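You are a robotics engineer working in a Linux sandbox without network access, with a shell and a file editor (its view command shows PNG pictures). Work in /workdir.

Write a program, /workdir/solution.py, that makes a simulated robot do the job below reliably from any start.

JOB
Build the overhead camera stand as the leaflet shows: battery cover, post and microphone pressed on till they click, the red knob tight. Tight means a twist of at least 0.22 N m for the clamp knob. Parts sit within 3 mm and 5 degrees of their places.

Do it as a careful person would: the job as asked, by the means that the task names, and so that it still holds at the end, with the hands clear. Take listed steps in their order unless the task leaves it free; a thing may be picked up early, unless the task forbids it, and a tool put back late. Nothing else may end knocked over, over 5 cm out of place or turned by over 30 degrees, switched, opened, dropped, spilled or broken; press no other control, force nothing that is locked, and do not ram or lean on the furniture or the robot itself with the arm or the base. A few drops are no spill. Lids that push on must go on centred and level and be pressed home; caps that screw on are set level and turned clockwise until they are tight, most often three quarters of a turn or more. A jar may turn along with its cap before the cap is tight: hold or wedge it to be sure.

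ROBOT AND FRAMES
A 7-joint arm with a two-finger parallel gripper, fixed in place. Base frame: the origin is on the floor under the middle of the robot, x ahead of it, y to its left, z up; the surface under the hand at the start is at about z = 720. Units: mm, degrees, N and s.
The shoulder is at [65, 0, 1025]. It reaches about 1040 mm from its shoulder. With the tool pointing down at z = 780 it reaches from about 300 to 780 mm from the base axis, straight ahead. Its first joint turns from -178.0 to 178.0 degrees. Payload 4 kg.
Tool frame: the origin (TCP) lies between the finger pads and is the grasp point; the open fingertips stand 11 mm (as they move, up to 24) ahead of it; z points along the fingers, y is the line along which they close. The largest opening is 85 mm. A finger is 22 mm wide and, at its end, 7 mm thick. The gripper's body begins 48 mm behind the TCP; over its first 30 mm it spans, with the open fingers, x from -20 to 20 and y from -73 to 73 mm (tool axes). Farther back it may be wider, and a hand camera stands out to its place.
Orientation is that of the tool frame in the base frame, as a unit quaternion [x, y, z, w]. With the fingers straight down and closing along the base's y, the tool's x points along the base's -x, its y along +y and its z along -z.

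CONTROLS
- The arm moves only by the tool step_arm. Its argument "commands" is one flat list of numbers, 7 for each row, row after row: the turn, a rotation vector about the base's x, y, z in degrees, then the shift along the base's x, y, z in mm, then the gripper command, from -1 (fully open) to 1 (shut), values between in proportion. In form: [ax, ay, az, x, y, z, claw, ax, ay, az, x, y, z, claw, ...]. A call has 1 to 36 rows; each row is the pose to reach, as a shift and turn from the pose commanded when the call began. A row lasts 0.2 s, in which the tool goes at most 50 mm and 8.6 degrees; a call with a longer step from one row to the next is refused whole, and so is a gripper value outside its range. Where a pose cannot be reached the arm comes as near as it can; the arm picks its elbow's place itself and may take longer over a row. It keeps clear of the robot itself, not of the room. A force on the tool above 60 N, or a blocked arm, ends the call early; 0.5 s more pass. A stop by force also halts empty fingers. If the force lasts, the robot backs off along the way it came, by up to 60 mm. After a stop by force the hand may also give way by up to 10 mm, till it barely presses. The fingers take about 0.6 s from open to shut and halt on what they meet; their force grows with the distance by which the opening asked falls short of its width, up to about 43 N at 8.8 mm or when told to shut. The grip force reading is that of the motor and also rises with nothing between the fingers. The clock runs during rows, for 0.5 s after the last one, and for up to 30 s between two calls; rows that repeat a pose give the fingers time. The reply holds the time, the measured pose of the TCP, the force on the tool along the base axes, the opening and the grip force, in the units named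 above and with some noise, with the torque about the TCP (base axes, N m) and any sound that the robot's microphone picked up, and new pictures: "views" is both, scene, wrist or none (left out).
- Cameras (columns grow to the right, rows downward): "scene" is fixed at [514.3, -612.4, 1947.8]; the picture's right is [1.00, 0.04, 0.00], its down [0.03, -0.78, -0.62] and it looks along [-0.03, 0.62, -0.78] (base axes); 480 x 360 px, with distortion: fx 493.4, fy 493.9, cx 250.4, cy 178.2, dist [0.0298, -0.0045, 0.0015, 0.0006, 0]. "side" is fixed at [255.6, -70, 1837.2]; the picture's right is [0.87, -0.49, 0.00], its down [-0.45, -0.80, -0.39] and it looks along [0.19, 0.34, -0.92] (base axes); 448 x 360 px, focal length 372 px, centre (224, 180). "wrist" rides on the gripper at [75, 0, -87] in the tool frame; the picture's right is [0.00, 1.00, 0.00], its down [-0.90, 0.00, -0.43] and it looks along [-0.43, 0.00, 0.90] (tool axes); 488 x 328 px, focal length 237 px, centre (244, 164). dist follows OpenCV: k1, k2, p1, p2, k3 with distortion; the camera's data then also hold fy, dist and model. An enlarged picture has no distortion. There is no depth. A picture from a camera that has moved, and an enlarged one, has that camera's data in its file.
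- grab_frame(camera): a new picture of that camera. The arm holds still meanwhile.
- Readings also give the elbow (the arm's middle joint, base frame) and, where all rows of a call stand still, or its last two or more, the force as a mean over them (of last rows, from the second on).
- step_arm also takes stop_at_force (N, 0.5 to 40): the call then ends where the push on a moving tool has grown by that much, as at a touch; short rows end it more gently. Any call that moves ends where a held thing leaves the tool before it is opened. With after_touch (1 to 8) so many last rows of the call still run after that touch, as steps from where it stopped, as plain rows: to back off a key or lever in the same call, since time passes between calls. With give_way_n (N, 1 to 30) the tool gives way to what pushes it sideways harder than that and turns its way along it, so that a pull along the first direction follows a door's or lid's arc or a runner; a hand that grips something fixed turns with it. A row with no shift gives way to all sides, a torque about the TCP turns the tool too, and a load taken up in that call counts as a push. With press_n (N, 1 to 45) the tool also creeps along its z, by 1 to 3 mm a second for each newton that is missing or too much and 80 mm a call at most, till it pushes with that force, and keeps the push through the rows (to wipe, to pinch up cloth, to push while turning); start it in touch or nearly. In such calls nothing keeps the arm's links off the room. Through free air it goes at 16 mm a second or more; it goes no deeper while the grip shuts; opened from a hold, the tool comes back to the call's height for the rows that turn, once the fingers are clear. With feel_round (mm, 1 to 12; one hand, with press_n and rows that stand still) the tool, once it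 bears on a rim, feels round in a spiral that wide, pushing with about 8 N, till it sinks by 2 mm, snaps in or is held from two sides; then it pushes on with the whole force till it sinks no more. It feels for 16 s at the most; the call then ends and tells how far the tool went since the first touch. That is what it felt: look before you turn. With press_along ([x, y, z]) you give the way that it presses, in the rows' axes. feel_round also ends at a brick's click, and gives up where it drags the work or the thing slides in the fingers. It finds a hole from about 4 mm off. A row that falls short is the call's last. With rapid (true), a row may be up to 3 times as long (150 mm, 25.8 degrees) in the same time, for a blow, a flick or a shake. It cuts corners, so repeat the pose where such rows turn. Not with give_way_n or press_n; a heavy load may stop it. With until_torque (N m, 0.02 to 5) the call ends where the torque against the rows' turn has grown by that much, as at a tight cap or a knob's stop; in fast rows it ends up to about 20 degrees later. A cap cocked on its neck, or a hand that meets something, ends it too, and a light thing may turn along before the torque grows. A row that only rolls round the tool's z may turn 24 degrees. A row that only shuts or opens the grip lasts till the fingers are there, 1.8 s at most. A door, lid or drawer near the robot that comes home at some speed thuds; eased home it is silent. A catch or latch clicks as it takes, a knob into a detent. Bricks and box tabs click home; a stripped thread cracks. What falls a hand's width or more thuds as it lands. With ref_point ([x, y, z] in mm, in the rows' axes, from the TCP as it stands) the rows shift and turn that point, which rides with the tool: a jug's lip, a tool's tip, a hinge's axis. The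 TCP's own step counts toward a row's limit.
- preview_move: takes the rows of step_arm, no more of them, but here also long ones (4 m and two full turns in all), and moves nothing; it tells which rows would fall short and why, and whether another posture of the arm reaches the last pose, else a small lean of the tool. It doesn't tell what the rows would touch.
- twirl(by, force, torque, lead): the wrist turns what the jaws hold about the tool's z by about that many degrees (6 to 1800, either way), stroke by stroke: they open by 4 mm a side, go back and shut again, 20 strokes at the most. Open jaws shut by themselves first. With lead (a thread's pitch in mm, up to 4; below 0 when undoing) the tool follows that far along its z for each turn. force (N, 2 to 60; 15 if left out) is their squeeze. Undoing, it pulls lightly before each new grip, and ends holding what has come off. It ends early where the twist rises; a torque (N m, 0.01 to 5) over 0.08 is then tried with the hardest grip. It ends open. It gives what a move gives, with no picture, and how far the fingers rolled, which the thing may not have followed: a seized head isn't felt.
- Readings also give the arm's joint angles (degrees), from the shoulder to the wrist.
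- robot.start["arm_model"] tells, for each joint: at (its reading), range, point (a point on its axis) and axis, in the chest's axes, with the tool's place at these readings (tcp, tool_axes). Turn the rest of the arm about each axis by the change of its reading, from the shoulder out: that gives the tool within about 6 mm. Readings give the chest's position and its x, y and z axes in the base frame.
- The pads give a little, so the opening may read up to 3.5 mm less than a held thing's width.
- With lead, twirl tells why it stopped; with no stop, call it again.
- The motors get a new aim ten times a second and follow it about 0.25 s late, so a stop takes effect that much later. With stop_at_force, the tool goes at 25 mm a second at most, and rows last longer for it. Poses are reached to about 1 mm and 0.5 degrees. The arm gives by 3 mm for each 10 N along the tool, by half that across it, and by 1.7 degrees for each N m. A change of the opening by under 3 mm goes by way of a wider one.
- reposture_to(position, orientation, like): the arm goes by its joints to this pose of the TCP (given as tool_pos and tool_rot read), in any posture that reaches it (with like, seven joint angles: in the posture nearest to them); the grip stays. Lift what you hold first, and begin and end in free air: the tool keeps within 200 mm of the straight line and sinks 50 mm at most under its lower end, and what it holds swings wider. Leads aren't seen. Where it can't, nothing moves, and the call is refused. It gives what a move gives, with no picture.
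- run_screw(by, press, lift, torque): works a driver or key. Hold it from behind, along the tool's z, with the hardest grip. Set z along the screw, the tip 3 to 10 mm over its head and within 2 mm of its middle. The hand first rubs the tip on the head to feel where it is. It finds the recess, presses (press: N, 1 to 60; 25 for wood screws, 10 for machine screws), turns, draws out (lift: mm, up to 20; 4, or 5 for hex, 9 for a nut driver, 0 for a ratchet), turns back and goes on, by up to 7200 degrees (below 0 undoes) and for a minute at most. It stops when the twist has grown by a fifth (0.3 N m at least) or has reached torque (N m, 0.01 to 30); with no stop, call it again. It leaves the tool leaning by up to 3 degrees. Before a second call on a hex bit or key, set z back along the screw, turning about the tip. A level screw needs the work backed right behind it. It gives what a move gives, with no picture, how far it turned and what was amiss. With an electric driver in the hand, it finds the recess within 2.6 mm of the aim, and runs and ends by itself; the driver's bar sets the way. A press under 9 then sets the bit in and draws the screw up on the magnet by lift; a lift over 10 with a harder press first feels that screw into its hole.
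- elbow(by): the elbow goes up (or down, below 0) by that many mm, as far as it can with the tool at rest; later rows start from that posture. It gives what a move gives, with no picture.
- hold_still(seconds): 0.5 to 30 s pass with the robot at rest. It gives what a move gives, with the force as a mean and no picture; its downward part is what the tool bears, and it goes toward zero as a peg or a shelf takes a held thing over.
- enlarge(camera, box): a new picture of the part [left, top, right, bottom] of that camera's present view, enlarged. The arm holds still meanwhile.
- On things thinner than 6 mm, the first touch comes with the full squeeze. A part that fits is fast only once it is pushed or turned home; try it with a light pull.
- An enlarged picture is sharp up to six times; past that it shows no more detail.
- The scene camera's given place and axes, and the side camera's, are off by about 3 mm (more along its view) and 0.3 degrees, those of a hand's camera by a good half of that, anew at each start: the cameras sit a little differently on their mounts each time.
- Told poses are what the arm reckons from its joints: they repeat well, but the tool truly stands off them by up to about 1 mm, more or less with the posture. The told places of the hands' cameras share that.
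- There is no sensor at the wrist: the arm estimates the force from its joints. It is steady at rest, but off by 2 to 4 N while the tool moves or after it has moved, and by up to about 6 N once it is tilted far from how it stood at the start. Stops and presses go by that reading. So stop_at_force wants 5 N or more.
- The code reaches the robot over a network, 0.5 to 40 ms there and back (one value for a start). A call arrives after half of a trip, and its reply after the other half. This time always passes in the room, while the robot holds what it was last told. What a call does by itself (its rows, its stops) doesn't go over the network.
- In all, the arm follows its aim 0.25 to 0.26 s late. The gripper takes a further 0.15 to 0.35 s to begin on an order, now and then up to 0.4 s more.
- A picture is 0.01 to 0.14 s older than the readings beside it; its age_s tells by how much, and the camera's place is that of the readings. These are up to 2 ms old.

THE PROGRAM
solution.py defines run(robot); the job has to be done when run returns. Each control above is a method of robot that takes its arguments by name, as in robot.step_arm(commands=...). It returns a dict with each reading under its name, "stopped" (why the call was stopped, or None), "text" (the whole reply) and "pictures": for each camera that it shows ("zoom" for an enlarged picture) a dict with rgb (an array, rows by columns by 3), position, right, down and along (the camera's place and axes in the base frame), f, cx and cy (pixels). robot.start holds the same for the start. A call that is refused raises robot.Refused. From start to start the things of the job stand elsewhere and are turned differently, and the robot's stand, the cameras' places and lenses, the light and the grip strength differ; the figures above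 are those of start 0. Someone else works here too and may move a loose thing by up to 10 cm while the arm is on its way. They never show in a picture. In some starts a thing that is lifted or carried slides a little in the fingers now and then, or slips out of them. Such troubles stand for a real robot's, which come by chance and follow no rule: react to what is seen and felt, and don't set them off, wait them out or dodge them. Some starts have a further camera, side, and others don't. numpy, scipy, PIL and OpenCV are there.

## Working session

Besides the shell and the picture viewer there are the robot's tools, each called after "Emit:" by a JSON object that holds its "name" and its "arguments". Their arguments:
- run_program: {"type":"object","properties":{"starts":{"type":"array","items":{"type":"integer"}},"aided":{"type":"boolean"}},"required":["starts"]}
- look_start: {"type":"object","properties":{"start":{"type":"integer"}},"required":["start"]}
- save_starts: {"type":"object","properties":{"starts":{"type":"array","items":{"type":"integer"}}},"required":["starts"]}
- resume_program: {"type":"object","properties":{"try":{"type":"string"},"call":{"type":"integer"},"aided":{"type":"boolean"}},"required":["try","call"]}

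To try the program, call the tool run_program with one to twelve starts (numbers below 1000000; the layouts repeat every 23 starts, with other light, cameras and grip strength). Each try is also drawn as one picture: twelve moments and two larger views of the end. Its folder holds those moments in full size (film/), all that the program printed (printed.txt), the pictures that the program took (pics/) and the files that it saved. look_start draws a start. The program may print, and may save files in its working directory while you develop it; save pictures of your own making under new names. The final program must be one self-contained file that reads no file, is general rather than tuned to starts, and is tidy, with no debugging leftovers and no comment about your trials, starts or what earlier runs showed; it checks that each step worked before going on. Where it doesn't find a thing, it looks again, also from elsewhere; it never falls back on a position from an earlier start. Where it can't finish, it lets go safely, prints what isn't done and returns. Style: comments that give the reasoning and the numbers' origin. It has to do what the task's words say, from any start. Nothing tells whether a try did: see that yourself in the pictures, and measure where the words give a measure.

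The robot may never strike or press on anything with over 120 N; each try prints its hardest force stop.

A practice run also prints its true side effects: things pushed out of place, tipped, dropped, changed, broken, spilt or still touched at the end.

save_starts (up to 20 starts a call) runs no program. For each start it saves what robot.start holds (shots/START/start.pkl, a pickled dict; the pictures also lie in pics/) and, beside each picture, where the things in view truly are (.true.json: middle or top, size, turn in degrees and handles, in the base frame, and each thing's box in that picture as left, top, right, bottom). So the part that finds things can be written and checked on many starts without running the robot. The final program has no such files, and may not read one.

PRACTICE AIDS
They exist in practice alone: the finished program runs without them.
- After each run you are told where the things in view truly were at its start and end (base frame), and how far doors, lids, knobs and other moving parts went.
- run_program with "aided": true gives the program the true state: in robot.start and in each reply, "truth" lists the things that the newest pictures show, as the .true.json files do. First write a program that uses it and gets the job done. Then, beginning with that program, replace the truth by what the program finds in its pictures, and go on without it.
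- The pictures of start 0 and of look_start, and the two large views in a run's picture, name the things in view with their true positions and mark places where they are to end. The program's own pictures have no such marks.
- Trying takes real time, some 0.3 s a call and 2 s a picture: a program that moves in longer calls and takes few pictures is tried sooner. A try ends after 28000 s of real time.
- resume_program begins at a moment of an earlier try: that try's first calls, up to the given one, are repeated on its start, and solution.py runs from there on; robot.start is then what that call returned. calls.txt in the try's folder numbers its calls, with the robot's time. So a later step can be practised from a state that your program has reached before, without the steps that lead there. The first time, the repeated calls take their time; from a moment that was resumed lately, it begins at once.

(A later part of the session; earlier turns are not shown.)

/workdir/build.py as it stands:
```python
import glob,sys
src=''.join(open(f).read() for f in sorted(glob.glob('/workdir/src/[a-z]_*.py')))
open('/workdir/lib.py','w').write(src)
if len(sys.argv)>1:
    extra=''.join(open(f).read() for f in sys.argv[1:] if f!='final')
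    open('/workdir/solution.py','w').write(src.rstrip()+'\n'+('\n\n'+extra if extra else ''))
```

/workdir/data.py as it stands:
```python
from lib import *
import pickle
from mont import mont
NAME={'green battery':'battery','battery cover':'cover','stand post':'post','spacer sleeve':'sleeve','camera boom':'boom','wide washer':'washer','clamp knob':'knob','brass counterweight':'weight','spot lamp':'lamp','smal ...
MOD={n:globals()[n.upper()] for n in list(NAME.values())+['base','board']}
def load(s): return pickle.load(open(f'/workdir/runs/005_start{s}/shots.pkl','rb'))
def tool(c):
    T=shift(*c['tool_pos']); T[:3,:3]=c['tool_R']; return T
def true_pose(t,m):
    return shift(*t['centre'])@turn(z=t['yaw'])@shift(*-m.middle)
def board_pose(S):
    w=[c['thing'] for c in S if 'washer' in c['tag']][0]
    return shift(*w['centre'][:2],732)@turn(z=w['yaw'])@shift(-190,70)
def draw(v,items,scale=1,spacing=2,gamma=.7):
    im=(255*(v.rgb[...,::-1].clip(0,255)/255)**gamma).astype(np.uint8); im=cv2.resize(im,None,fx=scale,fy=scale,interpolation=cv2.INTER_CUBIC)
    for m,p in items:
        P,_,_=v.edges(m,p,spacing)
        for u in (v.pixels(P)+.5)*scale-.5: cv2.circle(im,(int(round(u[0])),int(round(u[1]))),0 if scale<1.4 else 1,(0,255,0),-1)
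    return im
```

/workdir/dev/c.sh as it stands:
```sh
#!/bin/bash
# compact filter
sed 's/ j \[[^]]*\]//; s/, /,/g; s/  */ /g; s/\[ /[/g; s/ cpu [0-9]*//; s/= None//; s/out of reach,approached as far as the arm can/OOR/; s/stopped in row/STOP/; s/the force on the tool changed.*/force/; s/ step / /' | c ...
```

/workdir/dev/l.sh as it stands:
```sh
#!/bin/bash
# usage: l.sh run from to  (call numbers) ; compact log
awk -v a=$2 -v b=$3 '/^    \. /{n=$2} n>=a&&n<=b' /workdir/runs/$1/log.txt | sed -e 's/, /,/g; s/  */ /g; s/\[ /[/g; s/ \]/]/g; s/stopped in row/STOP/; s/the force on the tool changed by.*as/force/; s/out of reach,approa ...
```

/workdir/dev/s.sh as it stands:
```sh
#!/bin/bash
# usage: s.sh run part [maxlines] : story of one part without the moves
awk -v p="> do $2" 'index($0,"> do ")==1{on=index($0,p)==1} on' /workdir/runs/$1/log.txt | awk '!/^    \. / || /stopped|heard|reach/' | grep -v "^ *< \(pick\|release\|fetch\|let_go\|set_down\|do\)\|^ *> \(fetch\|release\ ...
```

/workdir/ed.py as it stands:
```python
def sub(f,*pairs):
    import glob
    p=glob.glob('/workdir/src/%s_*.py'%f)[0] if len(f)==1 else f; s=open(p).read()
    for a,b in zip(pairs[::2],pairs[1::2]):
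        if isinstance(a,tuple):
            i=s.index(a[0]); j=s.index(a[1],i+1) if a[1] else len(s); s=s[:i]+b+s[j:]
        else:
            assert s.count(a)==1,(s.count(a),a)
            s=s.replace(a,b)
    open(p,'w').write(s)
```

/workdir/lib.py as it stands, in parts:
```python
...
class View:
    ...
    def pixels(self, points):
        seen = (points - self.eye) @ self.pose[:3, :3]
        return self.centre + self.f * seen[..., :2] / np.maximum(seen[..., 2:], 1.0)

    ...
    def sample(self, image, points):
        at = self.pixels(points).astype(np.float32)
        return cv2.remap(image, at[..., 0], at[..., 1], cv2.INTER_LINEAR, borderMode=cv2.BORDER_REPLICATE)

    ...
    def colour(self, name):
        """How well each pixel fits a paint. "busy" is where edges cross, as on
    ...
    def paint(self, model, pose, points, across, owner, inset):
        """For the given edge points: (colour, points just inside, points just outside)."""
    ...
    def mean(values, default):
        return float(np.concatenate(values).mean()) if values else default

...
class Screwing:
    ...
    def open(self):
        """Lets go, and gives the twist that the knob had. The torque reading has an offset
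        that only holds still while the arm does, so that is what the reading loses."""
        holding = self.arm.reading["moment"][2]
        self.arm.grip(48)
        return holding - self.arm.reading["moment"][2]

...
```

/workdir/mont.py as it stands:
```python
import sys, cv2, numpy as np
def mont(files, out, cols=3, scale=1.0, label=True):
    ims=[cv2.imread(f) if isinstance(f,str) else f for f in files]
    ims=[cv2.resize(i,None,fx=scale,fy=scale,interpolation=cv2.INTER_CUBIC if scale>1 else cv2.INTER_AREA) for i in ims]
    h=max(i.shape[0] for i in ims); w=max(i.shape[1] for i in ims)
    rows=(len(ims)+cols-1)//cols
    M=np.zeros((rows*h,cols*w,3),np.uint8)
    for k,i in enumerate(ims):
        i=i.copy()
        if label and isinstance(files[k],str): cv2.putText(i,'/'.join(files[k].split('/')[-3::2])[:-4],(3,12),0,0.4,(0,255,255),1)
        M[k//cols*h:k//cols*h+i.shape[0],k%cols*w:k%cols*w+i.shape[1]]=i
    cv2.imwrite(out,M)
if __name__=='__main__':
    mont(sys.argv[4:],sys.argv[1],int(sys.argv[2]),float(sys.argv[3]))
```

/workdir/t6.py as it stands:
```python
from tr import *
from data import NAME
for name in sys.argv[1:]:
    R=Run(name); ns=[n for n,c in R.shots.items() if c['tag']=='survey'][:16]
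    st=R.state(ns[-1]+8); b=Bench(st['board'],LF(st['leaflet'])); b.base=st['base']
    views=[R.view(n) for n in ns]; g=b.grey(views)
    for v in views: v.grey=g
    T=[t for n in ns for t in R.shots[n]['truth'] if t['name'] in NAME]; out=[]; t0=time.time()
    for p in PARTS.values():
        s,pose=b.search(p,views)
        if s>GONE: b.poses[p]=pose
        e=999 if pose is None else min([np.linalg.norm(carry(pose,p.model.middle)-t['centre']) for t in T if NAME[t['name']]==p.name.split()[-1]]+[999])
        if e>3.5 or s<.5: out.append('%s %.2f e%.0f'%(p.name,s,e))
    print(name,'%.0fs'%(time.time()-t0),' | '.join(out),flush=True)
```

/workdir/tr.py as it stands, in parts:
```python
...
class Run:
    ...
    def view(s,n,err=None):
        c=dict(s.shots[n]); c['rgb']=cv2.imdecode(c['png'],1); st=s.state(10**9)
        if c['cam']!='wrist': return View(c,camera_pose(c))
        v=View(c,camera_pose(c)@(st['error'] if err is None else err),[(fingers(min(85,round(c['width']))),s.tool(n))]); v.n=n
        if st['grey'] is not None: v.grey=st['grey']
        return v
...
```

```bash
cd /workdir; ls -d runs/021*; ls -la runs/021_start9 | head -20; du -sh runs; df -h . | tail -1; free -g; dev/s.sh 021_start9 foam 70
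```

```text
runs/021_start12
runs/021_start2
runs/021_start23
runs/021_start24
runs/021_start26
runs/021_start27
runs/021_start34
runs/021_start5
runs/021_start6
runs/021_start7
runs/021_start8
runs/021_start9
total 111728
drwxr-xr-x  4 agent agent      4096 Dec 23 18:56 .
drwxr-xr-x 53 agent agent      4096 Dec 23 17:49 ..
-rw-r--r--  1 agent agent     26326 Jan  1  1970 calls.txt
drwxr-xr-x  2 agent agent      4096 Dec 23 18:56 film
-rw-r--r--  1 agent agent   1280662 Jan  1  1970 film.png
-rw-r--r--  1 agent agent    133717 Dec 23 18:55 log.txt
drwxr-xr-x  2 agent agent     36864 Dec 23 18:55 pics
-rw-r--r--  1 agent agent       300 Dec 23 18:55 printed.txt
-rw-r--r--  1 agent agent    107661 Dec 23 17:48 solution.py
-rw-r--r--  1 agent agent 112788036 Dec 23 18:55 trace.pkl
1.8G	runs
/dev/vda        252G  3.1G   79G   4% /
               total        used        free      shared  buff/cache   available
Mem:               3           0           3           0           0           3
Swap:              0           0           0
> do foam @ 484
 < look_closely foam = True 
 < fitting_grip foam  
 > stand_up foam @ 490
 < righting foam = grip(pitch 130 tcp [-10. 0. 10.] open 58 lift [0. 0. 35.]) 90 
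 > pick foam grip(pitch 130 tcp [-10. 0. 10.] open 58 lift [0. 0. 35.]) @ 490
 . 492 elbo 0 200 t 883.0 [850.1,114.9,792.6] F [-0.9,0.1,-2.2] w 58.4 0.0 {'OOR': 'row 1'}
 . 496 step 2 t 890.8 [876.1,84.9,747.2] F [1.5,0.4,-0.8] w 29.5 2.5 stopped in row 2: the held thing left the tool; the commande 
 > set_down 90 @ 498
 < look_at_held  held [-14.7 0.4 0.9] [43.9 0.1]
 < look_at_held  held [-14.7 0.8 0.9] [43.6 0.2]
 < stand_up foam = True 
 < look_closely foam = True 
 < fitting_grip foam  
 > stand_up foam @ 512
 < righting foam = grip(pitch 40 tcp [-9. 0. 29.] open 58 lift [0. 0. 35.]) 0 
 > pick foam grip(pitch 40 tcp [-9. 0. 29.] open 58 lift [0. 0. 35.]) @ 512
 . 517 step 2 t 930.3 [691.4,60.6,758.1] F [1.9,0.5,-0.4] w 29.5 2.1 stopped in row 2: the held thing left the tool; the commande 
 > set_down 0 @ 519
 < look_at_held  held [-11.6 0.4 28.3] [36.8 0.3]
 . 522 elbo 0 200 t 938.5 [692.2,79.5,790.8] F [1.1,-0.9,-1.0] w 29.5 1.7 {'OOR': 'row 1'}
 < look_at_held  held [-10.6 0.9 28.2] [37.2 0.3]
 < stand_up foam = True 
 < search foam = 0.62 [691.6 70.7 731.7]/0 ERR [-0.4 0.7 -0.3] tilt 0.0/0 yaw -93.1/-75.0
 < look_closely foam = True 
 < fitting_grip foam = grip(pitch 0 tcp [0. 0. 36.] open 58 lift [0. 0. 35.]) 
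 > pick foam grip(pitch 0 tcp [0. 0. 36.] open 58 lift [0. 0. 35.]) @ 532
 > take_aim foam @ 538
 . 540 elbo 0 200 t 969.4 [423.5,360.6,873.4] F [1.2,-0.3,0.0] w 29.3 1.5 {'OOR': 'row 1'}
 < look_at_host mic  
 < look_at_held  held [0.7 0.1 36.2] [-0.1 0.2]
 < take_aim foam = [444.6 381.6 851.1]/180 ERR [0.3 0.5 -0.6] tilt 0.5/0 yaw -45.3/-30.0
 > lower foam [444.6 381.6 851.1]/180 @ 543
 < lower foam = True 
 > push_on foam @ 549
 . 551 step 16 15.0 t 984.5 [445.1,383.2,871.9] F [-0.3,-1.3,0.7] w 0.0 32.6 stopped in row 14: the force on the tool changed by as much 
 < push_on foam  
 > inspect foam @ 552
 < inspect foam = False 
> recover foam it doesn't sit in its place @ 556
 < find_base  ERR [-1. 0.3 -0.3] tilt 0.1/0 yaw -45.3/-45.0
< recover foam  
> do foam @ 560
 . 562 elbo 0 200 t 1002.4 [398.4,396.8,975.3] F [0.7,-0.3,-1.4] w 0.0 33.9 {'OOR': 'row 1'}
 < search foam = 0.40 [494.9 357.1 760.7]/90 ERR [46.4 -9. -67.3] tilt 90.0/12 yaw 93.2/-44.0
 < search foam = 0.31 [467.1 320.9 760.7]/90 ERR [17.4 -45.4 -67.3] tilt 90.0/12 yaw -84.9/-44.0
 < search foam = 0.00 None 
 < look_closely foam = False 
 < search foam = 0.18 [460.4 358.1 760.8]/90 ERR [-4.9 -33.3 -67.2] tilt 90.0/12 yaw -167.1/-44.0
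 < search foam = 0.20 [421.5 377.7 764.6]/81 ERR [-38.5 5.6 -60.3] tilt 81.0/12 yaw 135.2/-44.0
 < look_closely foam = False 
 < look_round [492. 377. 761.]  
 < search foam = 0.20 [445.8 335.6 760.7]/90 ERR [-1.8 -30.5 -67.3] tilt 90.0/12 yaw 61.8/-44.0
 < search foam = 0.00 None 
 < look_closely foam = False 
 < survey 60 90  [507.8 311.3 731.6]/0 [656.5 507. 720. ]/63
 foam MISSING
 < search foam = 0.27 [413. 370.9 760.7]/90 ERR [-18.9 -1. -67.3] tilt 90.0/12 yaw 35.4/-44.0
 < search foam = 0.48 [441.7 318.1 751.2]/71 ERR [-19. -56.1 -70.2] tilt 70.7/12 yaw 141.3/-44.0
 < search foam = 0.11 [468.4 383.6 743.7]/0 ERR [22.4 -2.4 -64.3] tilt 0.0/12 yaw -136.7/-44.0
 < look_closely foam = False 
 < survey -60 -90  [508. 311.2 731.7]/0 [655.5 507.1 719.9]/63
 foam MISSING
> recover foam it is nowhere to be seen @ 669
 < find_base  ERR [-1.1 -0.1 -0.3] tilt 0.1/0 yaw -45.3/-45.0
< recover foam  
> do foam @ 673
 < search foam = 0.22 [440.4 366.9 760.7]/90 ERR [-22.9 -9. -67.3] tilt 90.0/12 yaw 140.9/-44.0
 < search foam = 0.35 [429.8 424.9 746.2]/6 ERR [-14.1 39.6 -61.9] tilt 6.5/12 yaw 17.9/-44.0
 < search foam = 0.12 [438.6 438.3 748.3]/80 ERR [-22.9 40.2 -76.1] tilt 79.6/12 yaw -142.0/-44.0
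```

```bash
cd /workdir && for d in runs/021*; do echo $d $(ls $d | tr '\n' ' ') $(wc -l < $d/log.txt 2>/dev/null) $(stat -c %y $d/log.txt 2>/dev/null | cut -c12-19); tail -2 $d/log.txt 2>/dev/null| cut -c1-160; done; dev/l.sh 021_start9 543 556 | dev/c.sh 150
```

```text
runs/021_start12 log.txt pics printed.txt solution.py 34 17:51:41
 < search first battery = 0.67 [229.3 479.3 732.2]/0 cpu 2 ERR [-0.7  1.3  0.2] tilt 0.0/0 yaw -82.0/144.0
 < search second battery = 0.51 [232.9 566.1 720.3]/0 cpu 2 ERR [-1.1  1.1  0.3] tilt 0.0/0 yaw -112.0/-125.0
runs/021_start2 log.txt pics printed.txt solution.py 39 18:08:40
 < search washer = 0.88 [ 459.2 -131.1  739.6]/0 cpu 0 ERR [ 0.2 -1.1  0.1] tilt 0.0/0 yaw -21.9/-90.0
 < search camera = 0.67 [ 650.2 -167.3  731.7]/0 cpu 6 ERR [ 0.2 -0.3 -0.2] tilt 0.0/0 yaw 1.4/2.0
runs/021_start23 log.txt pics printed.txt solution.py 34 17:50:56
 < search first battery = 0.73 [262.4 308.7 731.8]/0 cpu 1 ERR [ 0.4 -0.3 -0.2] tilt 0.0/0 yaw -135.0/146.0
 < search second battery = 0.68 [262.3 500.6 731.7]/0 cpu 1 ERR [-0.7 -0.4 -0.3] tilt 0.0/0 yaw -74.0/-74.0
runs/021_start24 log.txt pics printed.txt solution.py 37 18:08:00
 < search mic = 0.75 [167.9 678.4 731.6]/0 cpu 1 ERR [-1.1  0.4  0.1] tilt 0.0/0 yaw -60.7/-45.0
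 < search washer = 0.88 [451.6 197.7 739.6]/0 cpu 0 ERR [-0.4  0.7  0.1] tilt 0.0/0 yaw -58.3/-45.0
runs/021_start26 log.txt pics printed.txt solution.py 38 18:08:01
 < search mic = 0.75 [239.7 537.1 731.9]/0 cpu 1 ERR [-0.3  0.1  0.4] tilt 0.0/0 yaw -43.0/-45.0
 < search washer = 0.91 [523.4  56.2 739.8]/0 cpu 0 ERR [0.4 0.2 0.3] tilt 0.0/0 yaw -37.2/-45.0
runs/021_start27 calls.txt film film.png log.txt pics printed.txt solution.py trace.pkl 804 18:30:52
    . 529 step 2 t 1023.3 [384.2, 205.9, 1132.0] F [0.0, -0.2, 0.4] Mz -0.03 w 85.1 0.2 j [27, 10, -5, 79, 0, 90, 0]  
< withdraw  = None cpu 0 
runs/021_start34 log.txt pics printed.txt solution.py 34 18:07:07
 < search first battery = 0.71 [332.  456.  732.1]/0 cpu 77 ERR [-1.  -0.   0.1] tilt 0.0/0 yaw -124.1/69.0
 < search second battery = 0.78 [322.3 340.1 732. ]/0 cpu 1 ERR [-0.7  0.1  0. ] tilt 0.0/0 yaw -102.2/103.0
runs/021_start5 calls.txt film film.png log.txt pics printed.txt solution.py trace.pkl 913 18:35:16
    . 592 step 2 t 1072.4 [283.3, 311.5, 1132.3] F [1.2, 0.0, -0.5] Mz 0.01 w 85.3 0.0 j [64, 9, 13, 80, -2, 90, 3]  
< withdraw  = None cpu 0 
runs/021_start6 log.txt pics printed.txt solution.py 31 17:51:37
 < search sleeve = 0.89 [ 13.6 612.9 735.2]/90 cpu 1 ERR [-1.4 -0.  -0.8] tilt 90.0/90 yaw 63.3/56.0
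 < search foam = 0.55 [427.2  83.9 721.6]/3 cpu 1 ERR [-1.3  0.9  1.6] tilt 3.4/0 yaw 114.7/-39.0
runs/021_start7 log.txt pics printed.txt solution.py 31 17:51:44
 < search foam = 0.59 [709.9 228.4 731.5]/0 cpu 2 ERR [-1.1  0.4 -0.5] tilt 0.0/0 yaw 160.0/27.0
 < search knob = 0.72 [645.8 279.7 731.6]/0 cpu 2 ERR [-0.2 -0.3 -0.4] tilt 0.0/0 yaw -165.8/-19.0
runs/021_start8 log.txt pics printed.txt solution.py 33 17:50:23
 < search first battery = 0.62 [265.4 465.  731.5]/0 cpu 1 ERR [-0.6  0.  -0.5] tilt 0.0/0 yaw -136.3/105.0
 < search second battery = 0.59 [228.5 344.7 731.4]/0 cpu 2 ERR [-0.5 -0.3 -0.6] tilt 0.0/0 yaw 159.1/-51.0
runs/021_start9 calls.txt film film.png log.txt pics printed.txt solution.py trace.pkl 1452 18:55:25
    . 1243 step 2 t 2029.9 [309.5, 290.7, 1132.2] F [0.4, 0.5, -1.5] Mz -0.06 w 84.8 0.1 j [44, 9, -6, 80, 1, 90, 0]  
< withdraw  = None cpu 0 
 . 544 2 t 971.4 [444.0,381.3,874.0] F [1.9,-1.2,-0.5] Mz -0.01 w 29.3 1.6 
 . 545 3 t 972.7 [444.7,382.2,866.8] F [1.8,-1.0,0.4] Mz -0.16 w 29.3 1.9 
 . 546 2 t 973.9 [444.4,380.4,858.9] F [0.7,-0.4,1.2] Mz 0.01 w 29.3 1.5 
 . 547 9 6.0 t 976.4 [444.8,381.7,852.4] F [1.8,-0.5,1.4] Mz -0.13 w 29.3 1.8 
 < lower foam = True 
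 . 548 2 t 977.9 [444.3,381.6,851.9] F [1.2,-0.2,0.0] Mz -0.06 w 42.8 0.1 
 . 549 4 t 979.4 [444.4,381.7,904.9] F [0.0,-0.3,0.5] Mz -0.19 w 42.8 0.1 
 > push_on foam @ 549
 . 550 2 t 981.0 [444.8,382.4,897.3] F [0.1,-0.5,0.3] Mz -0.25 w 0.0 34.0 
 . 551 16 15.0 t 984.5 [445.1,383.2,871.9] F [-0.3,-1.3,0.7] Mz -0.11 w 0.0 32.6 STOP 14: force much 
 . 552 2 t 985.6 [445.7,381.1,887.1] F [1.0,0.4,-0.7] Mz -0.12 w 0.0 33.8 
 < push_on foam  
 > inspect foam @ 552
 . 553 4 t 987.2 [475.3,395.9,935.3] F [0.2,-0.9,0.2] Mz -0.05 w 0.0 33.7 
 . 555 14 t 991.1 [425.5,408.9,935.1] F [1.0,-0.3,-1.5] Mz -0.08 w 0.0 34.2 
 match foam 0.16 ERR [-1.4 -2.9 -14.6] tilt 0.3/12 yaw -45.3/-44.0
 match foam 0.63 ERR [0.1 -0.5 -0.4] tilt 12.0/12 yaw 67.4/-44.0
 match foam 0.47 ERR [-0.3 -1.7 -6.4] tilt 168.7/12 yaw 67.5/-44.0
 < inspect foam = False 
! do SETBACK it doesn't sit in its place
> recover foam it doesn't sit in its place @ 556
```

```bash
cd /workdir && cat tr.py; sed -n 1,228p src/a_geom.py | sed -n 95,228p
```

```text
from lib import *
import pickle,sys,time
from mont import mont
from data import draw
np.set_printoptions(suppress=True,precision=2,linewidth=150)
MOD={k.lower():v for k,v in list(globals().items()) if isinstance(v,Model)}
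def LF(l): return l if l[2,2]<.6 else l@turn(x=90)
class Run:
    def __init__(s,name):
        d=pickle.load(open(f'/workdir/runs/{name}/trace.pkl','rb')); s.shots={c['n']:c for c in d['shots']}; s.states=d['states']; s.fits=d['fits']
    def state(s,n,name=None):
        ks=[k for k in s.states if k[0]<=n and name in (None,k[1])]
        return s.states[ks[-1]]
    def bench(s,n,name=None):
        st=s.state(n,name); b=Bench(st['board'],LF(st['leaflet'])); b.base=st['base']; b.poses={PARTS[k]:v for k,v in st['poses'].items()}; b.built=[PARTS[k] for k in st['built']]; return b
    def tool(s,n):
        c=s.shots[n]; T=shift(*c['tool_pos']); T[:3,:3]=c['tool_R']; return T
    def view(s,n,err=None):
        c=dict(s.shots[n]); c['rgb']=cv2.imdecode(c['png'],1); st=s.state(10**9)
        if c['cam']!='wrist': return View(c,camera_pose(c))
        v=View(c,camera_pose(c)@(st['error'] if err is None else err),[(fingers(min(85,round(c['width']))),s.tool(n))]); v.n=n
        if st['grey'] is not None: v.grey=st['grey']
        return v
    def ns(s,tag): return [n for n,c in s.shots.items() if tag in c['tag']]
    def best(s,n):
        f=[f for f in s.fits if n in f[4]]
        by={}
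        for x in f:
            if x[2] not in by or x[5]>by[x[2]][5]: by[x[2]]=x
        return list(by.values())
    def show(s,n,overlay=True,scale=1):
        b=s.best(n); im=draw(s.view(n),[(MOD[x[2]],x[3]) for x in b] if overlay else [],scale)
        cv2.putText(im,'%d %s %s'%(n,s.shots[n]['tag'].split('/')[-1],' '.join('%.2f'%x[5] for x in b)),(3,12),0,.45,(0,0,255),1); return im
if __name__=='__main__':
    ims=[]
    for a in sys.argv[1:]:
        if 'start' in a: R=Run(a)
        elif a.lstrip('-').isdigit(): ims.append(R.show(abs(int(a)),a[0]!='-'))
        else: ims+=[R.show(n) for n in R.ns(a)]
    mont(ims[:12],'tmp/v.png',3 if len(ims)!=4 else 2)

    def __init__(self, corners, colour, is_round):
        self.corners, self.colour, self.is_round = np.array(corners, float), colour, is_round
        low, high = self.corners.min(0), self.corners.max(0)
        self.middle, self.half = (low + high) / 2, (high - low) / 2


def box(xs, ys, zs, colour=None, rounding=0.0):
    """A box; a single number for xs or ys is a half width about zero."""
    spans = [(-s, s) if np.isscalar(s) else sorted(s) for s in (xs, ys, zs)]
    corners = np.array(list(itertools.product(*[(a + rounding, b - rounding) for a, b in spans])))
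    if rounding:
        octant = unit(np.array(list(itertools.product((0.0, 1.0, 2.4), repeat=3)))[1:])
        outward = np.sign(corners - corners.mean(0))
        corners = (corners[:, None] + rounding * outward[:, None] * octant).reshape(-1, 3)
    return Solid(corners, colour, False)


def circle(radius, z, x=0.0, y=0.0):
    a = np.linspace(0, 2 * np.pi, 48, endpoint=False)
    return np.stack([x + radius * np.cos(a), y + radius * np.sin(a), z + 0 * a], 1)


def oblong(half_x, half_y, z, x=0.0, y=0.0):
    return np.array([[x + i * half_x, y + j * half_y, z] for i, j in ((1, 1), (-1, 1), (-1, -1), (1, -1))])


def lathe(profile, colour=None, x=0.0, y=0.0):
    """A turned piece from its (radius, height) profile."""
    return Solid(np.vstack([circle(r, z, x, y) for r, z in profile]), colour, True)


def rod(radius, zs, colour=None, x=0.0, y=0.0):
    return lathe([(radius, z) for z in zs], colour, x, y)


class Model:
    """Solids, and the rims (holes, prints, creases) seen from above and below.
    plain: lines on its top that show no edge, but would if it were upside down."""

    def __init__(self, solids, above=(), below=(), plain=(), coarsest=6.0):
        self.solids, self.plain = solids, plain
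        self.rims = [(rim, 1) for rim in above] + [(rim, -1) for rim in below]
        self.corners = np.vstack([s.corners for s in solids])
        low, high = self.corners.min(0), self.corners.max(0)
        self.middle, self.size = (low + high) / 2, high - low
        self.radius = np.linalg.norm(self.corners - self.middle, axis=1).max()
        self.spacing = np.clip(self.radius / 30, 1.2, 3.0)  # of the edge points that a fit uses
        self.bulk = Bulk([(self, np.eye(4))])
        self.skin = Skin(solids, coarsest)

    def edges(self, eye, spacing):
        """Points on the edges that an eye (in the model's frame) sees, the
        direction across each (outward on an outline), and whose it is: the
        index of a solid, or after these of a rim."""
        found = []
        for index, solid in enumerate(self.solids):
            ahead = unit(solid.middle - eye)
            right = unit(np.array([ahead[1], -ahead[0] + 1e-6, 0.0]))
            seen = (solid.corners - eye) @ np.array([right, np.cross(ahead, right), ahead]).T
            flat = (1000 * seen[:, :2] / seen[:, 2:]).astype(np.float32)
            hull = cv2.convexHull(flat, returnPoints=False)[:, 0]
            found.append((*spaced(solid.corners[hull], spacing), index))
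        for index, (rim, side) in enumerate(self.rims, len(self.solids)):
            if side * unit(eye - rim[0])[2] > 0.15:
                found.append((*spaced(rim, spacing), index))
        points = np.vstack([f[0] for f in found])
        across = unit(np.cross(np.vstack([f[1] for f in found]), points - eye))
        owner = np.concatenate([np.full(len(f[0]), f[2]) for f in found])
        # A convex piece cannot hide its own outline.
        hidden = self.bulk.hides(points, eye) & (np.arange(len(self.solids))[:, None] != owner)
        shown = ~hidden.any(0)
        return points[shown], across[shown], owner[shown]


class Skin:
    """Dots all over some solids, to measure how near these come to other things."""

    def __init__(self, solids, coarsest):
        self.middles = np.array([s.middle for s in solids])
        self.radii = np.array([np.linalg.norm(s.half) for s in solids])
        patches = []
        for solid, spacing in zip(solids, np.clip(self.radii / 5, 5, coarsest)):
            dots = np.array(list(itertools.product(*[np.linspace(-1, 1, int(2 * h / spacing) + 2) for h in solid.half])))
            dots = dots[np.abs(dots).max(1) == 1]
            if solid.is_round:
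                dots[:, :2] = unit(dots[:, :2]) * np.abs(dots[:, :2]).max(1, keepdims=True)
            # A corner could poke in between sparse dots, so those stand off a little.
            patches.append(solid.middle + dots * (solid.half + max(spacing / 2 - 3, 0)))
        self.dots = np.vstack(patches)
        self.owners = np.repeat(np.arange(len(solids)), [len(p) for p in patches])


class Bulk:
    """The room that some posed models take up, as boxes and cylinders."""

    def __init__(self, posed):
        pieces = [(s, pose) for model, pose in posed for s in model.solids]
        self.axes = np.array([pose[:3, :3] for _, pose in pieces]).reshape(-1, 3, 3)
        self.middle = np.array([carry(pose, s.middle) for s, pose in pieces]).reshape(-1, 1, 3)
        self.half = np.array([s.half for s, _ in pieces]).reshape(-1, 1, 3)
        self.is_round = np.array([s.is_round for s, _ in pieces], bool)

    def distances(self, points, which=slice(None)):
        """From each piece to each point; below zero inside."""
        local = (points - self.middle[which]) @ self.axes[which]
        half, is_round = self.half[which], self.is_round[which]
        out = np.abs(local) - half
        out[is_round, :, 0] = np.hypot(local[is_round, :, 0], local[is_round, :, 1]) - half[is_round, :, 0]
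        out[is_round, :, 1] = -1e3
        return np.linalg.norm(np.maximum(out, 0), axis=2) + np.minimum(out.max(2), 0)

    def gap(self, skin, pose, enough=25.0):
        """The least room between the pieces and a posed skin, up to `enough`."""
        near = self.distances(carry(pose, skin.middles)) < skin.radii + enough
        dots = carry(pose, skin.dots[near.any(0)[skin.owners]])
        return self.distances(dots, near.any(1)).min(initial=enough)

    def hides(self, points, eye):
        """For each piece and point: does the piece stand between it and the eye?"""
        start = (points - self.middle) @ self.axes
        way = unit(eye - points) @ self.axes + 1e-9
        a, b = (-self.half - start) / way, (self.half - start) / way
        enter, leave = np.minimum(a, b).max(2), np.maximum(a, b).min(2)
        if self.is_round.any():
            s, w = start[self.is_round, :, :2], way[self.is_round, :, :2]
            ww, sw = (w * w).sum(2), (s * w).sum(2)
            chord = np.sqrt(np.maximum(sw ** 2 - ww * ((s * s).sum(2) - self.half[self.is_round, :, 0] ** 2), 0))
            enter[self.is_round] = np.maximum(enter[self.is_round], (-sw - chord) / ww)
            leave[self.is_round] = np.minimum(leave[self.is_round], (-sw + chord) / ww)
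        # Merely grazing a piece, as an edge does where two pieces join, hides nothing.
        return np.minimum(leave, np.linalg.norm(eye - points, axis=1)) - np.maximum(enter, 0) > 0.4
```

```bash
cd /workdir && cat >> t6.py <<'EOF'
import resource; print('peak MB',resource.getrusage(resource.RUSAGE_SELF).ru_maxrss/1024)
EOF
OMP_NUM_THREADS=1 python3 t6.py 021_start5 021_start27; grep -n "\.colour(\|slopes\|near_edges" src/*.py | cut -c1-170; python3 -c "
import lib,resource; print(resource.getrusage(resource.RUSAGE_SELF).ru_maxrss/1024)"; ls -la runs/021_start5/trace.pkl
```

```text
021_start5 45s 
021_start27 19s 
peak MB 506.83984375
src/c_vision.py:66:    def slopes(self):
src/c_vision.py:68:        if "slopes" not in self.maps:
src/c_vision.py:76:            self.maps["slopes"] = [clear * ((c * c * xx + 2 * c * s * xy + s * s * yy) / (xx + yy + 1e-9)) ** 3
src/c_vision.py:78:        return self.maps["slopes"]
src/c_vision.py:80:    def near_edges(self, pixels):
src/c_vision.py:81:        """The slopes, each spread over that many pixels to either side."""
src/c_vision.py:85:                                        for s in self.slopes()])
src/c_vision.py:92:            spread = [cv2.blur(s, (21, 21)) for s in self.slopes()]
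src/c_vision.py:226:                inside.append(view.sample(view.colour(colour), inner[None])[0])
src/c_vision.py:228:                outside.append(view.sample(view.colour(colour), outer[None])[0])
src/c_vision.py:255:        edges = view.near_edges(max(1.0, tolerance / view.grain(pose[:3, 3])))
src/c_vision.py:259:            score += view.colour(colour).take(cells(inner)).mean(0) / len(paints)
src/c_vision.py:261:                score -= 0.5 * view.colour(colour).take(cells(outer)).mean(0) / len(paints)
src/d_bench.py:19:    wood = sum(v.sample(v.colour("wood"), floor) * v.sees(floor.reshape(-1, 3)).reshape(floor.shape[:2])
src/d_bench.py:126:            fits = view.sample(np.max([view.colour(c) for c in part.colours], 0), cells)
src/d_bench.py:128:                fits = np.where(on_board, (fits + 1 - view.sample(view.colour("wood"), cells)) / 1.5, fits)
83.67578125
-rw-r--r-- 1 agent agent 31077329 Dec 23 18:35 runs/021_start5/trace.pkl
```

```bash
cd /workdir && cat > tmp/q.py <<'EOF'
from ed import sub
sub('c', '''        self.maps = {}
''', '''        self.maps = {}  # in bytes, as a survey keeps some thirty for each view
''',
'''    def sample(self, image, points):
        at = self.pixels(points).astype(np.float32)
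        return cv2.remap(image, at[..., 0], at[..., 1], cv2.INTER_LINEAR, borderMode=cv2.BORDER_REPLICATE)
''','''    def sample(self, image, points):
        at = self.pixels(points).astype(np.float32)
        return cv2.remap(image, at[..., 0], at[..., 1], cv2.INTER_LINEAR, borderMode=cv2.BORDER_REPLICATE)

    def painted(self, name, points):
        """How well the picture fits a paint at these points, 0 to 1."""
        return self.sample(self.colour(name), points) / 255
''',
'runs across it, 0 to 1."""', 'runs across it, 0 to 255."""',
'''            clear = power ** 2 / (power ** 2 + 1)
''','''            clear = 255 * power ** 2 / (power ** 2 + 1)
''',
('''            self.maps["slopes"] = [clear''', '''        return self.maps["slopes"]'''),
'''            shares = [(c * c * xx + 2 * c * s * xy + s * s * yy) / (xx + yy + 1e-9) for c, s in zip(np.cos(a), np.sin(a))]
            self.maps["slopes"] = [np.uint8(clear * share ** 3 + 0.5) for share in shares]
''',
'fits a paint. "busy" is where edges cross, as on\n        print', 'fits a paint, 0 to 255. "busy" is where edges cross, as\n        on print',
'self.maps[name] = np.clip(crossing / 0.12, 0, 1)', 'self.maps[name] = np.uint8(np.minimum(crossing / 0.12, 255))',
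'self.maps[name] = fits', 'self.maps[name] = np.uint8(255 * fits + 0.5)',
'inside.append(view.sample(view.colour(colour), inner[None])[0])','inside.append(view.painted(colour, inner[None])[0])',
'outside.append(view.sample(view.colour(colour), outer[None])[0])','outside.append(view.painted(colour, outer[None])[0])',
'total += shown.mean() * score\n','total += shown.mean() * score / 255\n')
sub('d','v.sample(v.colour("wood"), floor)','v.painted("wood", floor)',
'view.sample(np.max([view.colour(c) for c in part.colours], 0), cells)','np.max([view.painted(colour, cells) for colour in part.colours], 0)',
'view.sample(view.colour("wood"), cells)','view.painted("wood", cells)')
EOF
python3 -c "exec(open('tmp/q.py').read())" && python3 build.py && OMP_NUM_THREADS=1 python3 t6.py 021_start5 021_start27 021_start9; python3 tr.py 021_start9 541 542 543 554 556 -556
```

```text
021_start5 47s 
021_start27 22s 
021_start9 28s second battery 0.43 e2
peak MB 369.4140625
```

View /workdir/tmp/v.png

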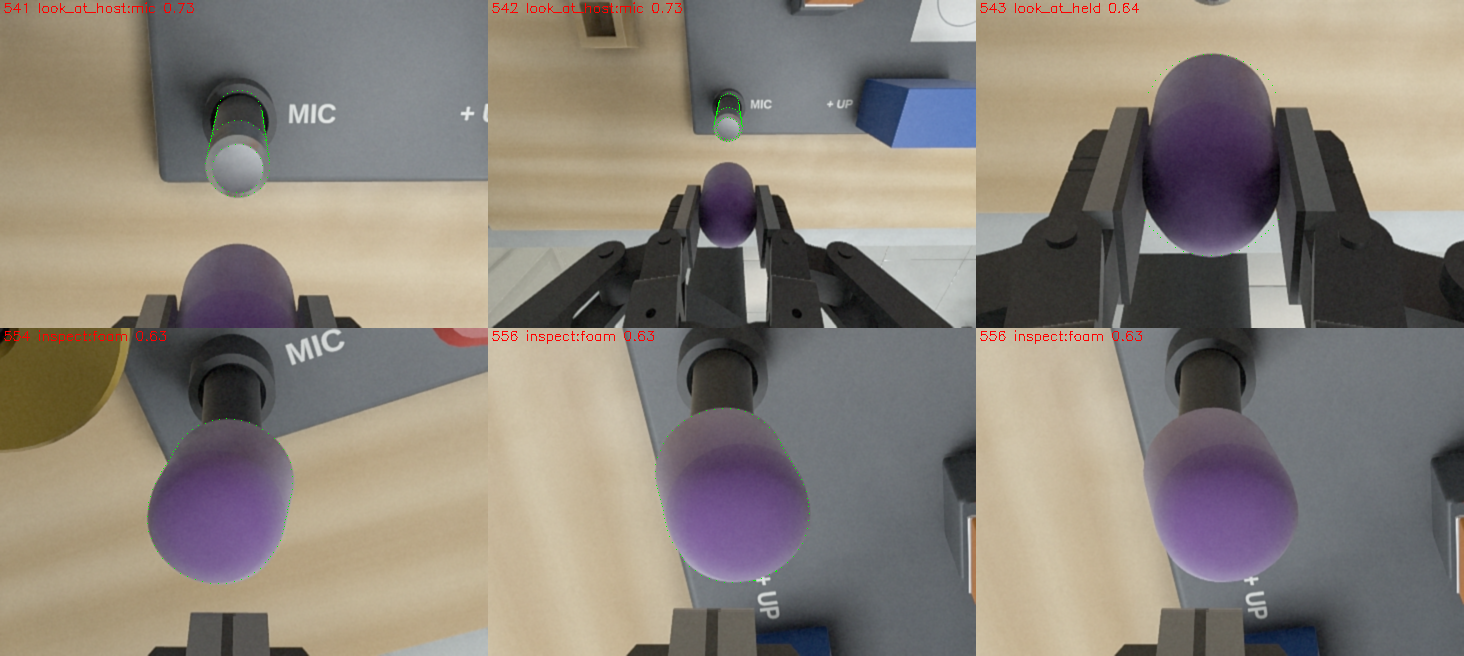

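```bash
cd /workdir && ls dev; cat dev/x1.py | head -50; for r in 021_start5 021_start27; do grep -A14 "> lower foam" runs/$r/log.txt | dev/c.sh 110; grep -A9 "> inspect foam" runs/$r/log.txt | grep match | dev/c.sh; done
```

```text
arm2.py
c.sh
common.py
l.sh
lg.sh
lg2.sh
p6.py
phys1.py
phys2.py
phys3.py
phys4.py
phys5.py
s.sh
trace.py
x1.py
zoom.py
def boom_yaw(b,tag):
    B=b.bench; P=PARTS['boom']
    views=b.eyes.look(carry(B.poses[P],BOOM.skin.dots[::7]),20,280,2)
    p=B.poses[P]
    for r in (12,4): p=fit(BOOM,p,views,(1,2,3,1,1,1),r,B.things(P),p)
    base=fit(BASE,B.base,views,(.02,.02,.5,1.5,1.5,.2),4,B.things(BASE))
    TAP.stack.append('x'); m=match(BOOM,p,views,B.things(P)); TAP.stack.pop()
    B.poses[P]=p; y=wrapped(heading(p[:3,0])-heading(B.base[:3,0]))
    TAP.log('## %s boom yaw %.2f (base now %.2f) pitch %.1f m %.2f'%(tag,y,heading(base[:3,0])-heading(B.base[:3,0]),np.degrees(p[2,0]),m),b.arm.sounds); return y
def push(b,y,goal):
    arm=b.arm; B=b.bench; P=PARTS['boom']
    tool=min((B.poses[P]@shift(125,0,2+fingertips(70))@turn(z=s)@DOWNWARD for s in (0,180)),key=lambda t:abs(posture(t)[3]))
    travel(arm,Planner(B),shift(z=35)@tool,70); arm.go(tool,5)
    side=B.poses[P][:3,1]*np.sign(goal-y); far=10+136*np.radians(abs(goal-y)); out=[]
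    for d in [*np.arange(6,far,1.5),far]:
        arm.go(shift(*d*side)@tool,3); f=-np.array(arm.reading['wrist_force'])@side
        out.append('%.1f/%.1f:%.1f'%(d,(arm.pose-tool)[:3,3]@side,f))
        if f>12: break
    TAP.log('## push',*out,arm.sounds)
    arm.go(shift(*(d-10)*side)@tool,3); arm.go(shift(z=35)@arm.aim,10)
def _run(robot):
    global FOAM_GRIP
    b=Builder(robot); b.eyes.find_bench(); b.eyes.calibrate(); b.eyes.survey(); arm=b.arm; B=b.bench
    S={s.part.name:s for s in STEPS}
    def attempt(f):
        for _ in range(3):
            try: return f()
            except Setback as e: print(e); b.let_go(str(e))
        raise RuntimeError
    for n in ('post','sleeve','boom','washer'): attempt(lambda:b.do(S[n]))
    boom_yaw(b,'before')
    g=arm.grip
    def grip(o):
        g(o)
        if o==48: TAP.stack.append('stroke'); b.eyes.picture(carry(B.poses[PARTS['boom']],BOOM.corners),10); TAP.stack.pop(); TAP.log('## stroke',*[(k,TAP.truth[k][0]['yaw'],TAP.truth[k][0]['tilt']) for k in ('boom','washer','post')])
    arm.grip=grip
    attempt(lambda:b.do(S['knob'])); arm.grip=g
    y=boom_yaw(b,'tight')
    push(b,y,0 if y<-1 else 2); y=boom_yaw(b,'pushed')
    tool=min((B.poses[PARTS['knob']]@Grip(PARTS['knob'],s,0,26,13).tool for s in range(0,360,15)),key=lambda t:abs(posture(t)[3]))
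    travel(arm,Planner(B),shift(z=35)@tool,55); arm.go(tool,5); arm.grip(0); arm.go(shift(z=-5.5)@tool); arm.roll(5)
    h=arm.reading['moment'][2]; arm.grip(48); TAP.log('## torque %.2f'%(h-arm.reading['moment'][2])); arm.go(shift(z=40)@arm.aim,10)
    boom_yaw(b,'retight')
    attempt(lambda:b.do(S['mic']))
    lah=Eyes.look_at_held
    def peek(s): TAP.stack.append('peek'); s.picture(carry(arm.pose@arm.held,FOAM.corners),14); TAP.stack.pop()
    Eyes.look_at_held=peek
    for FOAM_GRIP in (29,27,25,21):
        def trial():
            b.fetch(S['foam']); w=arm.reading['width'],arm.reading['finger_force']; home=b.take_aim(S['foam']); ok=b.lower(S['foam'],home); r=arm.reading
 > lower foam [304.3 452.3 849.6]/179 @ 571
 . 572 2 t 1031.5 [304.6,452.4,873.4] F [0.0,-0.6,1.8] Mz 0.12 w 29.6 1.5 
 . 573 3 t 1032.9 [303.9,452.0,865.9] F [0.6,0.1,2.5] Mz 0.1 w 29.6 1.4 
 . 574 3 t 1034.2 [304.0,452.8,857.1] F [-0.1,-0.5,1.9] Mz 0.06 w 29.6 1.6 
 . 575 9 6.0 t 1036.8 [304.5,452.0,851.0] F [-0.3,1.1,2.7] Mz 0.18 w 29.6 1.5 
 < lower foam = True 
 . 576 2 t 1038.3 [305.4,452.0,850.0] F [0.9,-0.3,1.2] Mz 0.11 w 44.5 0.0 
 . 577 4 t 1039.9 [304.6,450.6,903.3] F [1.1,-1.3,-1.4] Mz 0.14 w 44.5 0.0 
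 > push_on foam @ 577
 . 578 2 t 1041.0 [305.5,451.9,896.1] F [1.0,-1.1,0.8] Mz 0.17 w 0.0 32.7 
 . 579 16 15.0 t 1045.0 [305.6,453.0,854.5] F [0.4,-2.0,6.4] Mz 0.29 w 0.0 29.8 
 . 580 5 t 1047.1 [305.1,451.8,886.7] F [0.4,-1.2,-2.0] Mz -0.18 w 0.0 32.1 
 < push_on foam  
 > inspect foam @ 580
 . 581 5 t 1049.1 [310.2,485.8,935.6] F [0.6,-0.6,1.1] Mz 0.17 w 0.0 31.8 
 match foam 0.63 ERR [1.5 -0.5 -0.9] tilt 0.4/0 yaw -45.2/58.0
 match foam 0.64 ERR [1.5 -0.5 -0.9] tilt 0.3/0 yaw -152.8/58.0
 match foam 0.45 ERR [1.6 -0.5 -7. ] tilt 179.2/0 yaw 177.7/58.0
 > lower foam [410.1 276.5 851. ]/179 @ 508
 . 509 2 t 984.6 [410.4,276.6,875.5] F [0.1,0.2,0.4] Mz 0.13 w 29.1 1.3 
 . 510 3 t 985.9 [410.7,276.4,867.3] F [0.4,-0.5,1.5] Mz 0.13 w 29.1 1.9 
 . 511 3 t 987.2 [410.1,276.7,859.2] F [0.5,0.0,0.4] Mz 0.13 w 29.1 1.7 
 . 512 9 6.0 t 989.7 [410.5,276.5,851.8] F [-0.3,0.3,2.5] Mz 0.0 w 29.1 0.8 
 < lower foam = True 
 . 513 2 t 991.2 [410.5,276.4,851.0] F [-0.7,-0.3,1.5] Mz 0.04 w 42.9 0.1 
 . 514 4 t 992.8 [409.8,275.9,904.8] F [-0.4,0.4,-0.6] Mz -0.01 w 42.9 0.1 
 > push_on foam @ 514
 . 515 2 t 994.4 [410.5,275.2,896.6] F [0.3,0.5,0.7] Mz 0.12 w 0.0 32.2 
 . 516 16 15.0 t 998.3 [410.8,275.2,854.1] F [0.1,-1.3,7.2] Mz 0.02 w 0.0 30.2 
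 . 517 5 t 1000.0 [410.3,275.1,886.7] F [-0.2,-0.5,-0.7] Mz 0.07 w 0.0 32.0 
 < push_on foam  
 > inspect foam @ 517
 . 518 4 t 1001.7 [428.3,304.0,936.4] F [0.4,0.0,0.4] Mz 0.08 w 0.0 31.6 
 match foam 0.66 ERR [0.3 -0.4 0.2] tilt 0.1/0 yaw -45.0/56.0
 match foam 0.67 ERR [0.3 -0.3 0.2] tilt 0.1/0 yaw 7.1/56.0
 match foam 0.48 ERR [0.4 -0.3 -5.7] tilt 179.3/0 yaw -143.3/56.0
```

```bash
cd /workdir && dev/s.sh 021_start5 "first battery" 30; dev/s.sh 021_start27 washer 30; for r in 5 9 27; do grep "< open\|< tighten\|< boom_miss" runs/021_start$r/log.txt | awk '{printf "%s %s; ", $2, $4}'; echo; done; grep -c pop runs/021_start{5,9,27}/log.txt
```

```text
> do first battery @ 46
 < look_closely first battery = True 
 < fitting_grip first battery = grip(pitch 0 tcp [0. 0. 49.] open 50 lift [0. 0. 35.]) 
 > pick first battery grip(pitch 0 tcp [0. 0. 49.] open 50 lift [0. 0. 35.]) @ 50
 > take_aim first battery @ 56
 . 57 step 10 t 67.9 [133.4,463.7,816.7] F [1.4,0.1,0.4] w 0.0 32.5 stopped in row 1: the held thing left the tool; the commande 
 ! take_aim SETBACK it has slipped out of the fingers
> recover first battery it has slipped out of the fingers @ 57
 < find_base  ERR [1.6 -0.7 -0.5] tilt 0.1/0 yaw -45.1/-45.0
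 < search first battery = 0.63 [132. 463.8 731.4]/0 ERR [2. -0.2 -0.6] tilt 0.0/0 yaw 16.3/29.0
 < look_round [133. 463. 792.]  
< recover first battery  
> do first battery @ 65
 < look_closely first battery = True 
 < fitting_grip first battery = grip(pitch 0 tcp [0. 0. 49.] open 50 lift [0. 0. 35.]) 
 > pick first battery grip(pitch 0 tcp [0. 0. 49.] open 50 lift [0. 0. 35.]) @ 69
 > take_aim first battery @ 75
 < look_at_host None  
 < look_at_held  held [-0.5 -0.5 49.4] [0.4 0.4]
 < take_aim first battery = [403.4 353.4 793.2]/179 ERR [1.3 0.2 -0.3] tilt 0.1/0 yaw -45.1/-45.0
 > lower first battery [403.4 353.4 793.2]/179 @ 79
 < lower first battery = True 
 > inspect first battery @ 85
 < inspect first battery = True 
> do washer @ 195
 < look_closely washer = True 
 < fitting_grip washer = grip(pitch 0 tcp [0. 0. 23.] open 56 lift [0. 0. 35.]) 
 > pick washer grip(pitch 0 tcp [0. 0. 23.] open 56 lift [0. 0. 35.]) @ 199
 . 204 step 2 t 399.6 [560.3,16.0,767.5] F [0.2,0.9,-0.3] w 16.6 40.2 stopped in row 2: the held thing left the tool; the commande 
 ! pick SETBACK the fingers didn't close on it
> recover washer the fingers didn't close on it @ 207
 < find_base  ERR [0.3 0.4 0.1] tilt 0.1/0 yaw -45.1/-45.0
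< recover washer  
> do washer @ 211
 < look_closely washer = True 
 < fitting_grip washer = grip(pitch 0 tcp [0. 0. 23.] open 56 lift [0. 0. 35.]) 
 > pick washer grip(pitch 0 tcp [0. 0. 23.] open 56 lift [0. 0. 35.]) @ 215
 > take_aim washer @ 221
 < look_at_host post  
 < look_at_held  held [-1.2 1. 23. ] [0.7 -0.2]
 < take_aim washer = [515.8 290. 917.1]/179 ERR [0.7 -0.3 0.9] tilt 0.0/0 yaw -45.1/-45.0
 > lower washer [515.8 290. 917.1]/179 @ 225
 < lower washer = True 
 > inspect washer @ 231
 < inspect washer = True 
open -0.08; open 0.06; open -0.02; open 0.04; open 0.10; open -0.05; open 0.12; open 0.08; open 0.31; open 0.52; tighten True; boom_miss 8.18; open -0.06; open 0.34; tighten True; boom_miss 1.18; 
open -0.05; open 0.11; open -0.16; open -0.06; open 0.07; open 0.04; open -0.01; open 0.13; open 0.32; open 0.58; tighten True; boom_miss 1.08; 
open 0.06; open 0.06; open -0.05; open -0.02; open 0.12; open 0.02; open -0.01; open 0.07; open 0.37; tighten True; boom_miss 2.13; open -0.04; open 0.27; open 0.50; tighten True; boom_miss 1.50; 
runs/021_start5/log.txt:0
runs/021_start9/log.txt:0
runs/021_start27/log.txt:0
```

```bash
cd /workdir && dev/l.sh 021_start27 199 207 | dev/c.sh 120; dev/l.sh 021_start27 216 221 | dev/c.sh 120; grep -A8 "> pick washer" runs/021_start5/log.txt | dev/c.sh 120;  python3 tr.py 021_start27 201 213 217 225
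```

```text
 . 200 14 t 393.7 [558.0,19.7,788.3] F [-0.1,0.5,0.4] Mz 0.05 w 56.3 0.0 
 match washer 0.86 ERR [-0.2 -1.2 0.3] tilt 0.0/0 yaw 65.3/-45.0
 . 202 3 9.0 t 395.3 [557.4,19.5,775.1] F [-0.6,0.1,0.5] Mz 0.26 w 56.3 0.0 
 . 203 4 9.0 t 397.5 [558.5,19.7,764.2] F [-0.1,0.1,-0.5] Mz 0.17 w 56.3 0.0 
 . 204 2 t 399.6 [560.3,16.0,767.5] F [0.2,0.9,-0.3] Mz 0.0 w 16.6 40.2 STOP 2: the held thing left the tool; the comman
 . 205 2 t 400.6 [560.3,16.0,767.5] F [0.3,0.9,-0.2] Mz -0.01 w 16.6 39.6 
 . 206 2 t 402.1 [560.4,15.9,767.5] F [0.7,0.1,0.0] Mz 0.01 w 56.3 0.0 
 . 207 2 t 403.2 [557.9,19.4,788.5] F [0.5,0.4,0.2] Mz 0.12 w 56.3 0.1 
 ! pick SETBACK the fingers didn't close on it
 ! fetch SETBACK the fingers didn't close on it
! do SETBACK the fingers didn't close on it
> recover washer the fingers didn't close on it @ 207
 . 216 4 t 419.1 [558.0,22.1,788.8] F [-0.5,1.3,-0.3] Mz 0.07 w 56.3 0.1 
 match washer 0.84 ERR [-0.3 -0.2 0.3] tilt 0.0/0 yaw -87.4/-40.0
 . 218 3 9.0 t 420.7 [557.6,21.2,775.6] F [0.1,0.6,1.4] Mz 0.11 w 56.3 0.2 
 . 219 4 9.0 t 422.2 [557.9,20.7,763.1] F [-0.2,-0.2,1.2] Mz 0.07 w 56.3 0.0 
 . 220 2 t 424.2 [557.9,20.6,763.2] F [-0.3,0.2,1.1] Mz 0.08 w 31.4 40.0 
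 . 221 5 t 425.8 [558.3,20.8,798.1] F [0.3,-0.6,-0.4] Mz -0.02 w 31.4 39.3 
 < pick washer  
 < fetch washer  
 > take_aim washer @ 221
 > pick washer grip(pitch 0 tcp [0. 0. 23.] open 56 lift [0. 0. 35.]) @ 276
 . 277 6 t 451.2 [452.2,195.8,788.8] F [0.2,0.2,0.4] Mz 0.11 w 56.4 0.1 
 match washer 0.80 ERR [0.8 0.2 0.1] tilt 0.0/0 yaw -118.8/-45.0
 . 279 3 9.0 t 452.7 [451.9,196.8,776.2] F [0.1,0.4,1.2] Mz 0.11 w 56.4 0.1 
 . 280 4 9.0 t 454.2 [453.0,197.1,762.7] F [-0.2,0.1,2.2] Mz -0.03 w 56.4 0.2 
 . 281 2 t 456.2 [453.4,197.1,762.6] F [0.0,0.1,1.1] Mz 0.07 w 30.9 39.4 
 . 282 5 t 457.9 [453.4,197.2,797.7] F [0.2,0.0,-1.0] Mz 0.06 w 30.9 39.5 
 < pick washer  
 < fetch washer  
```

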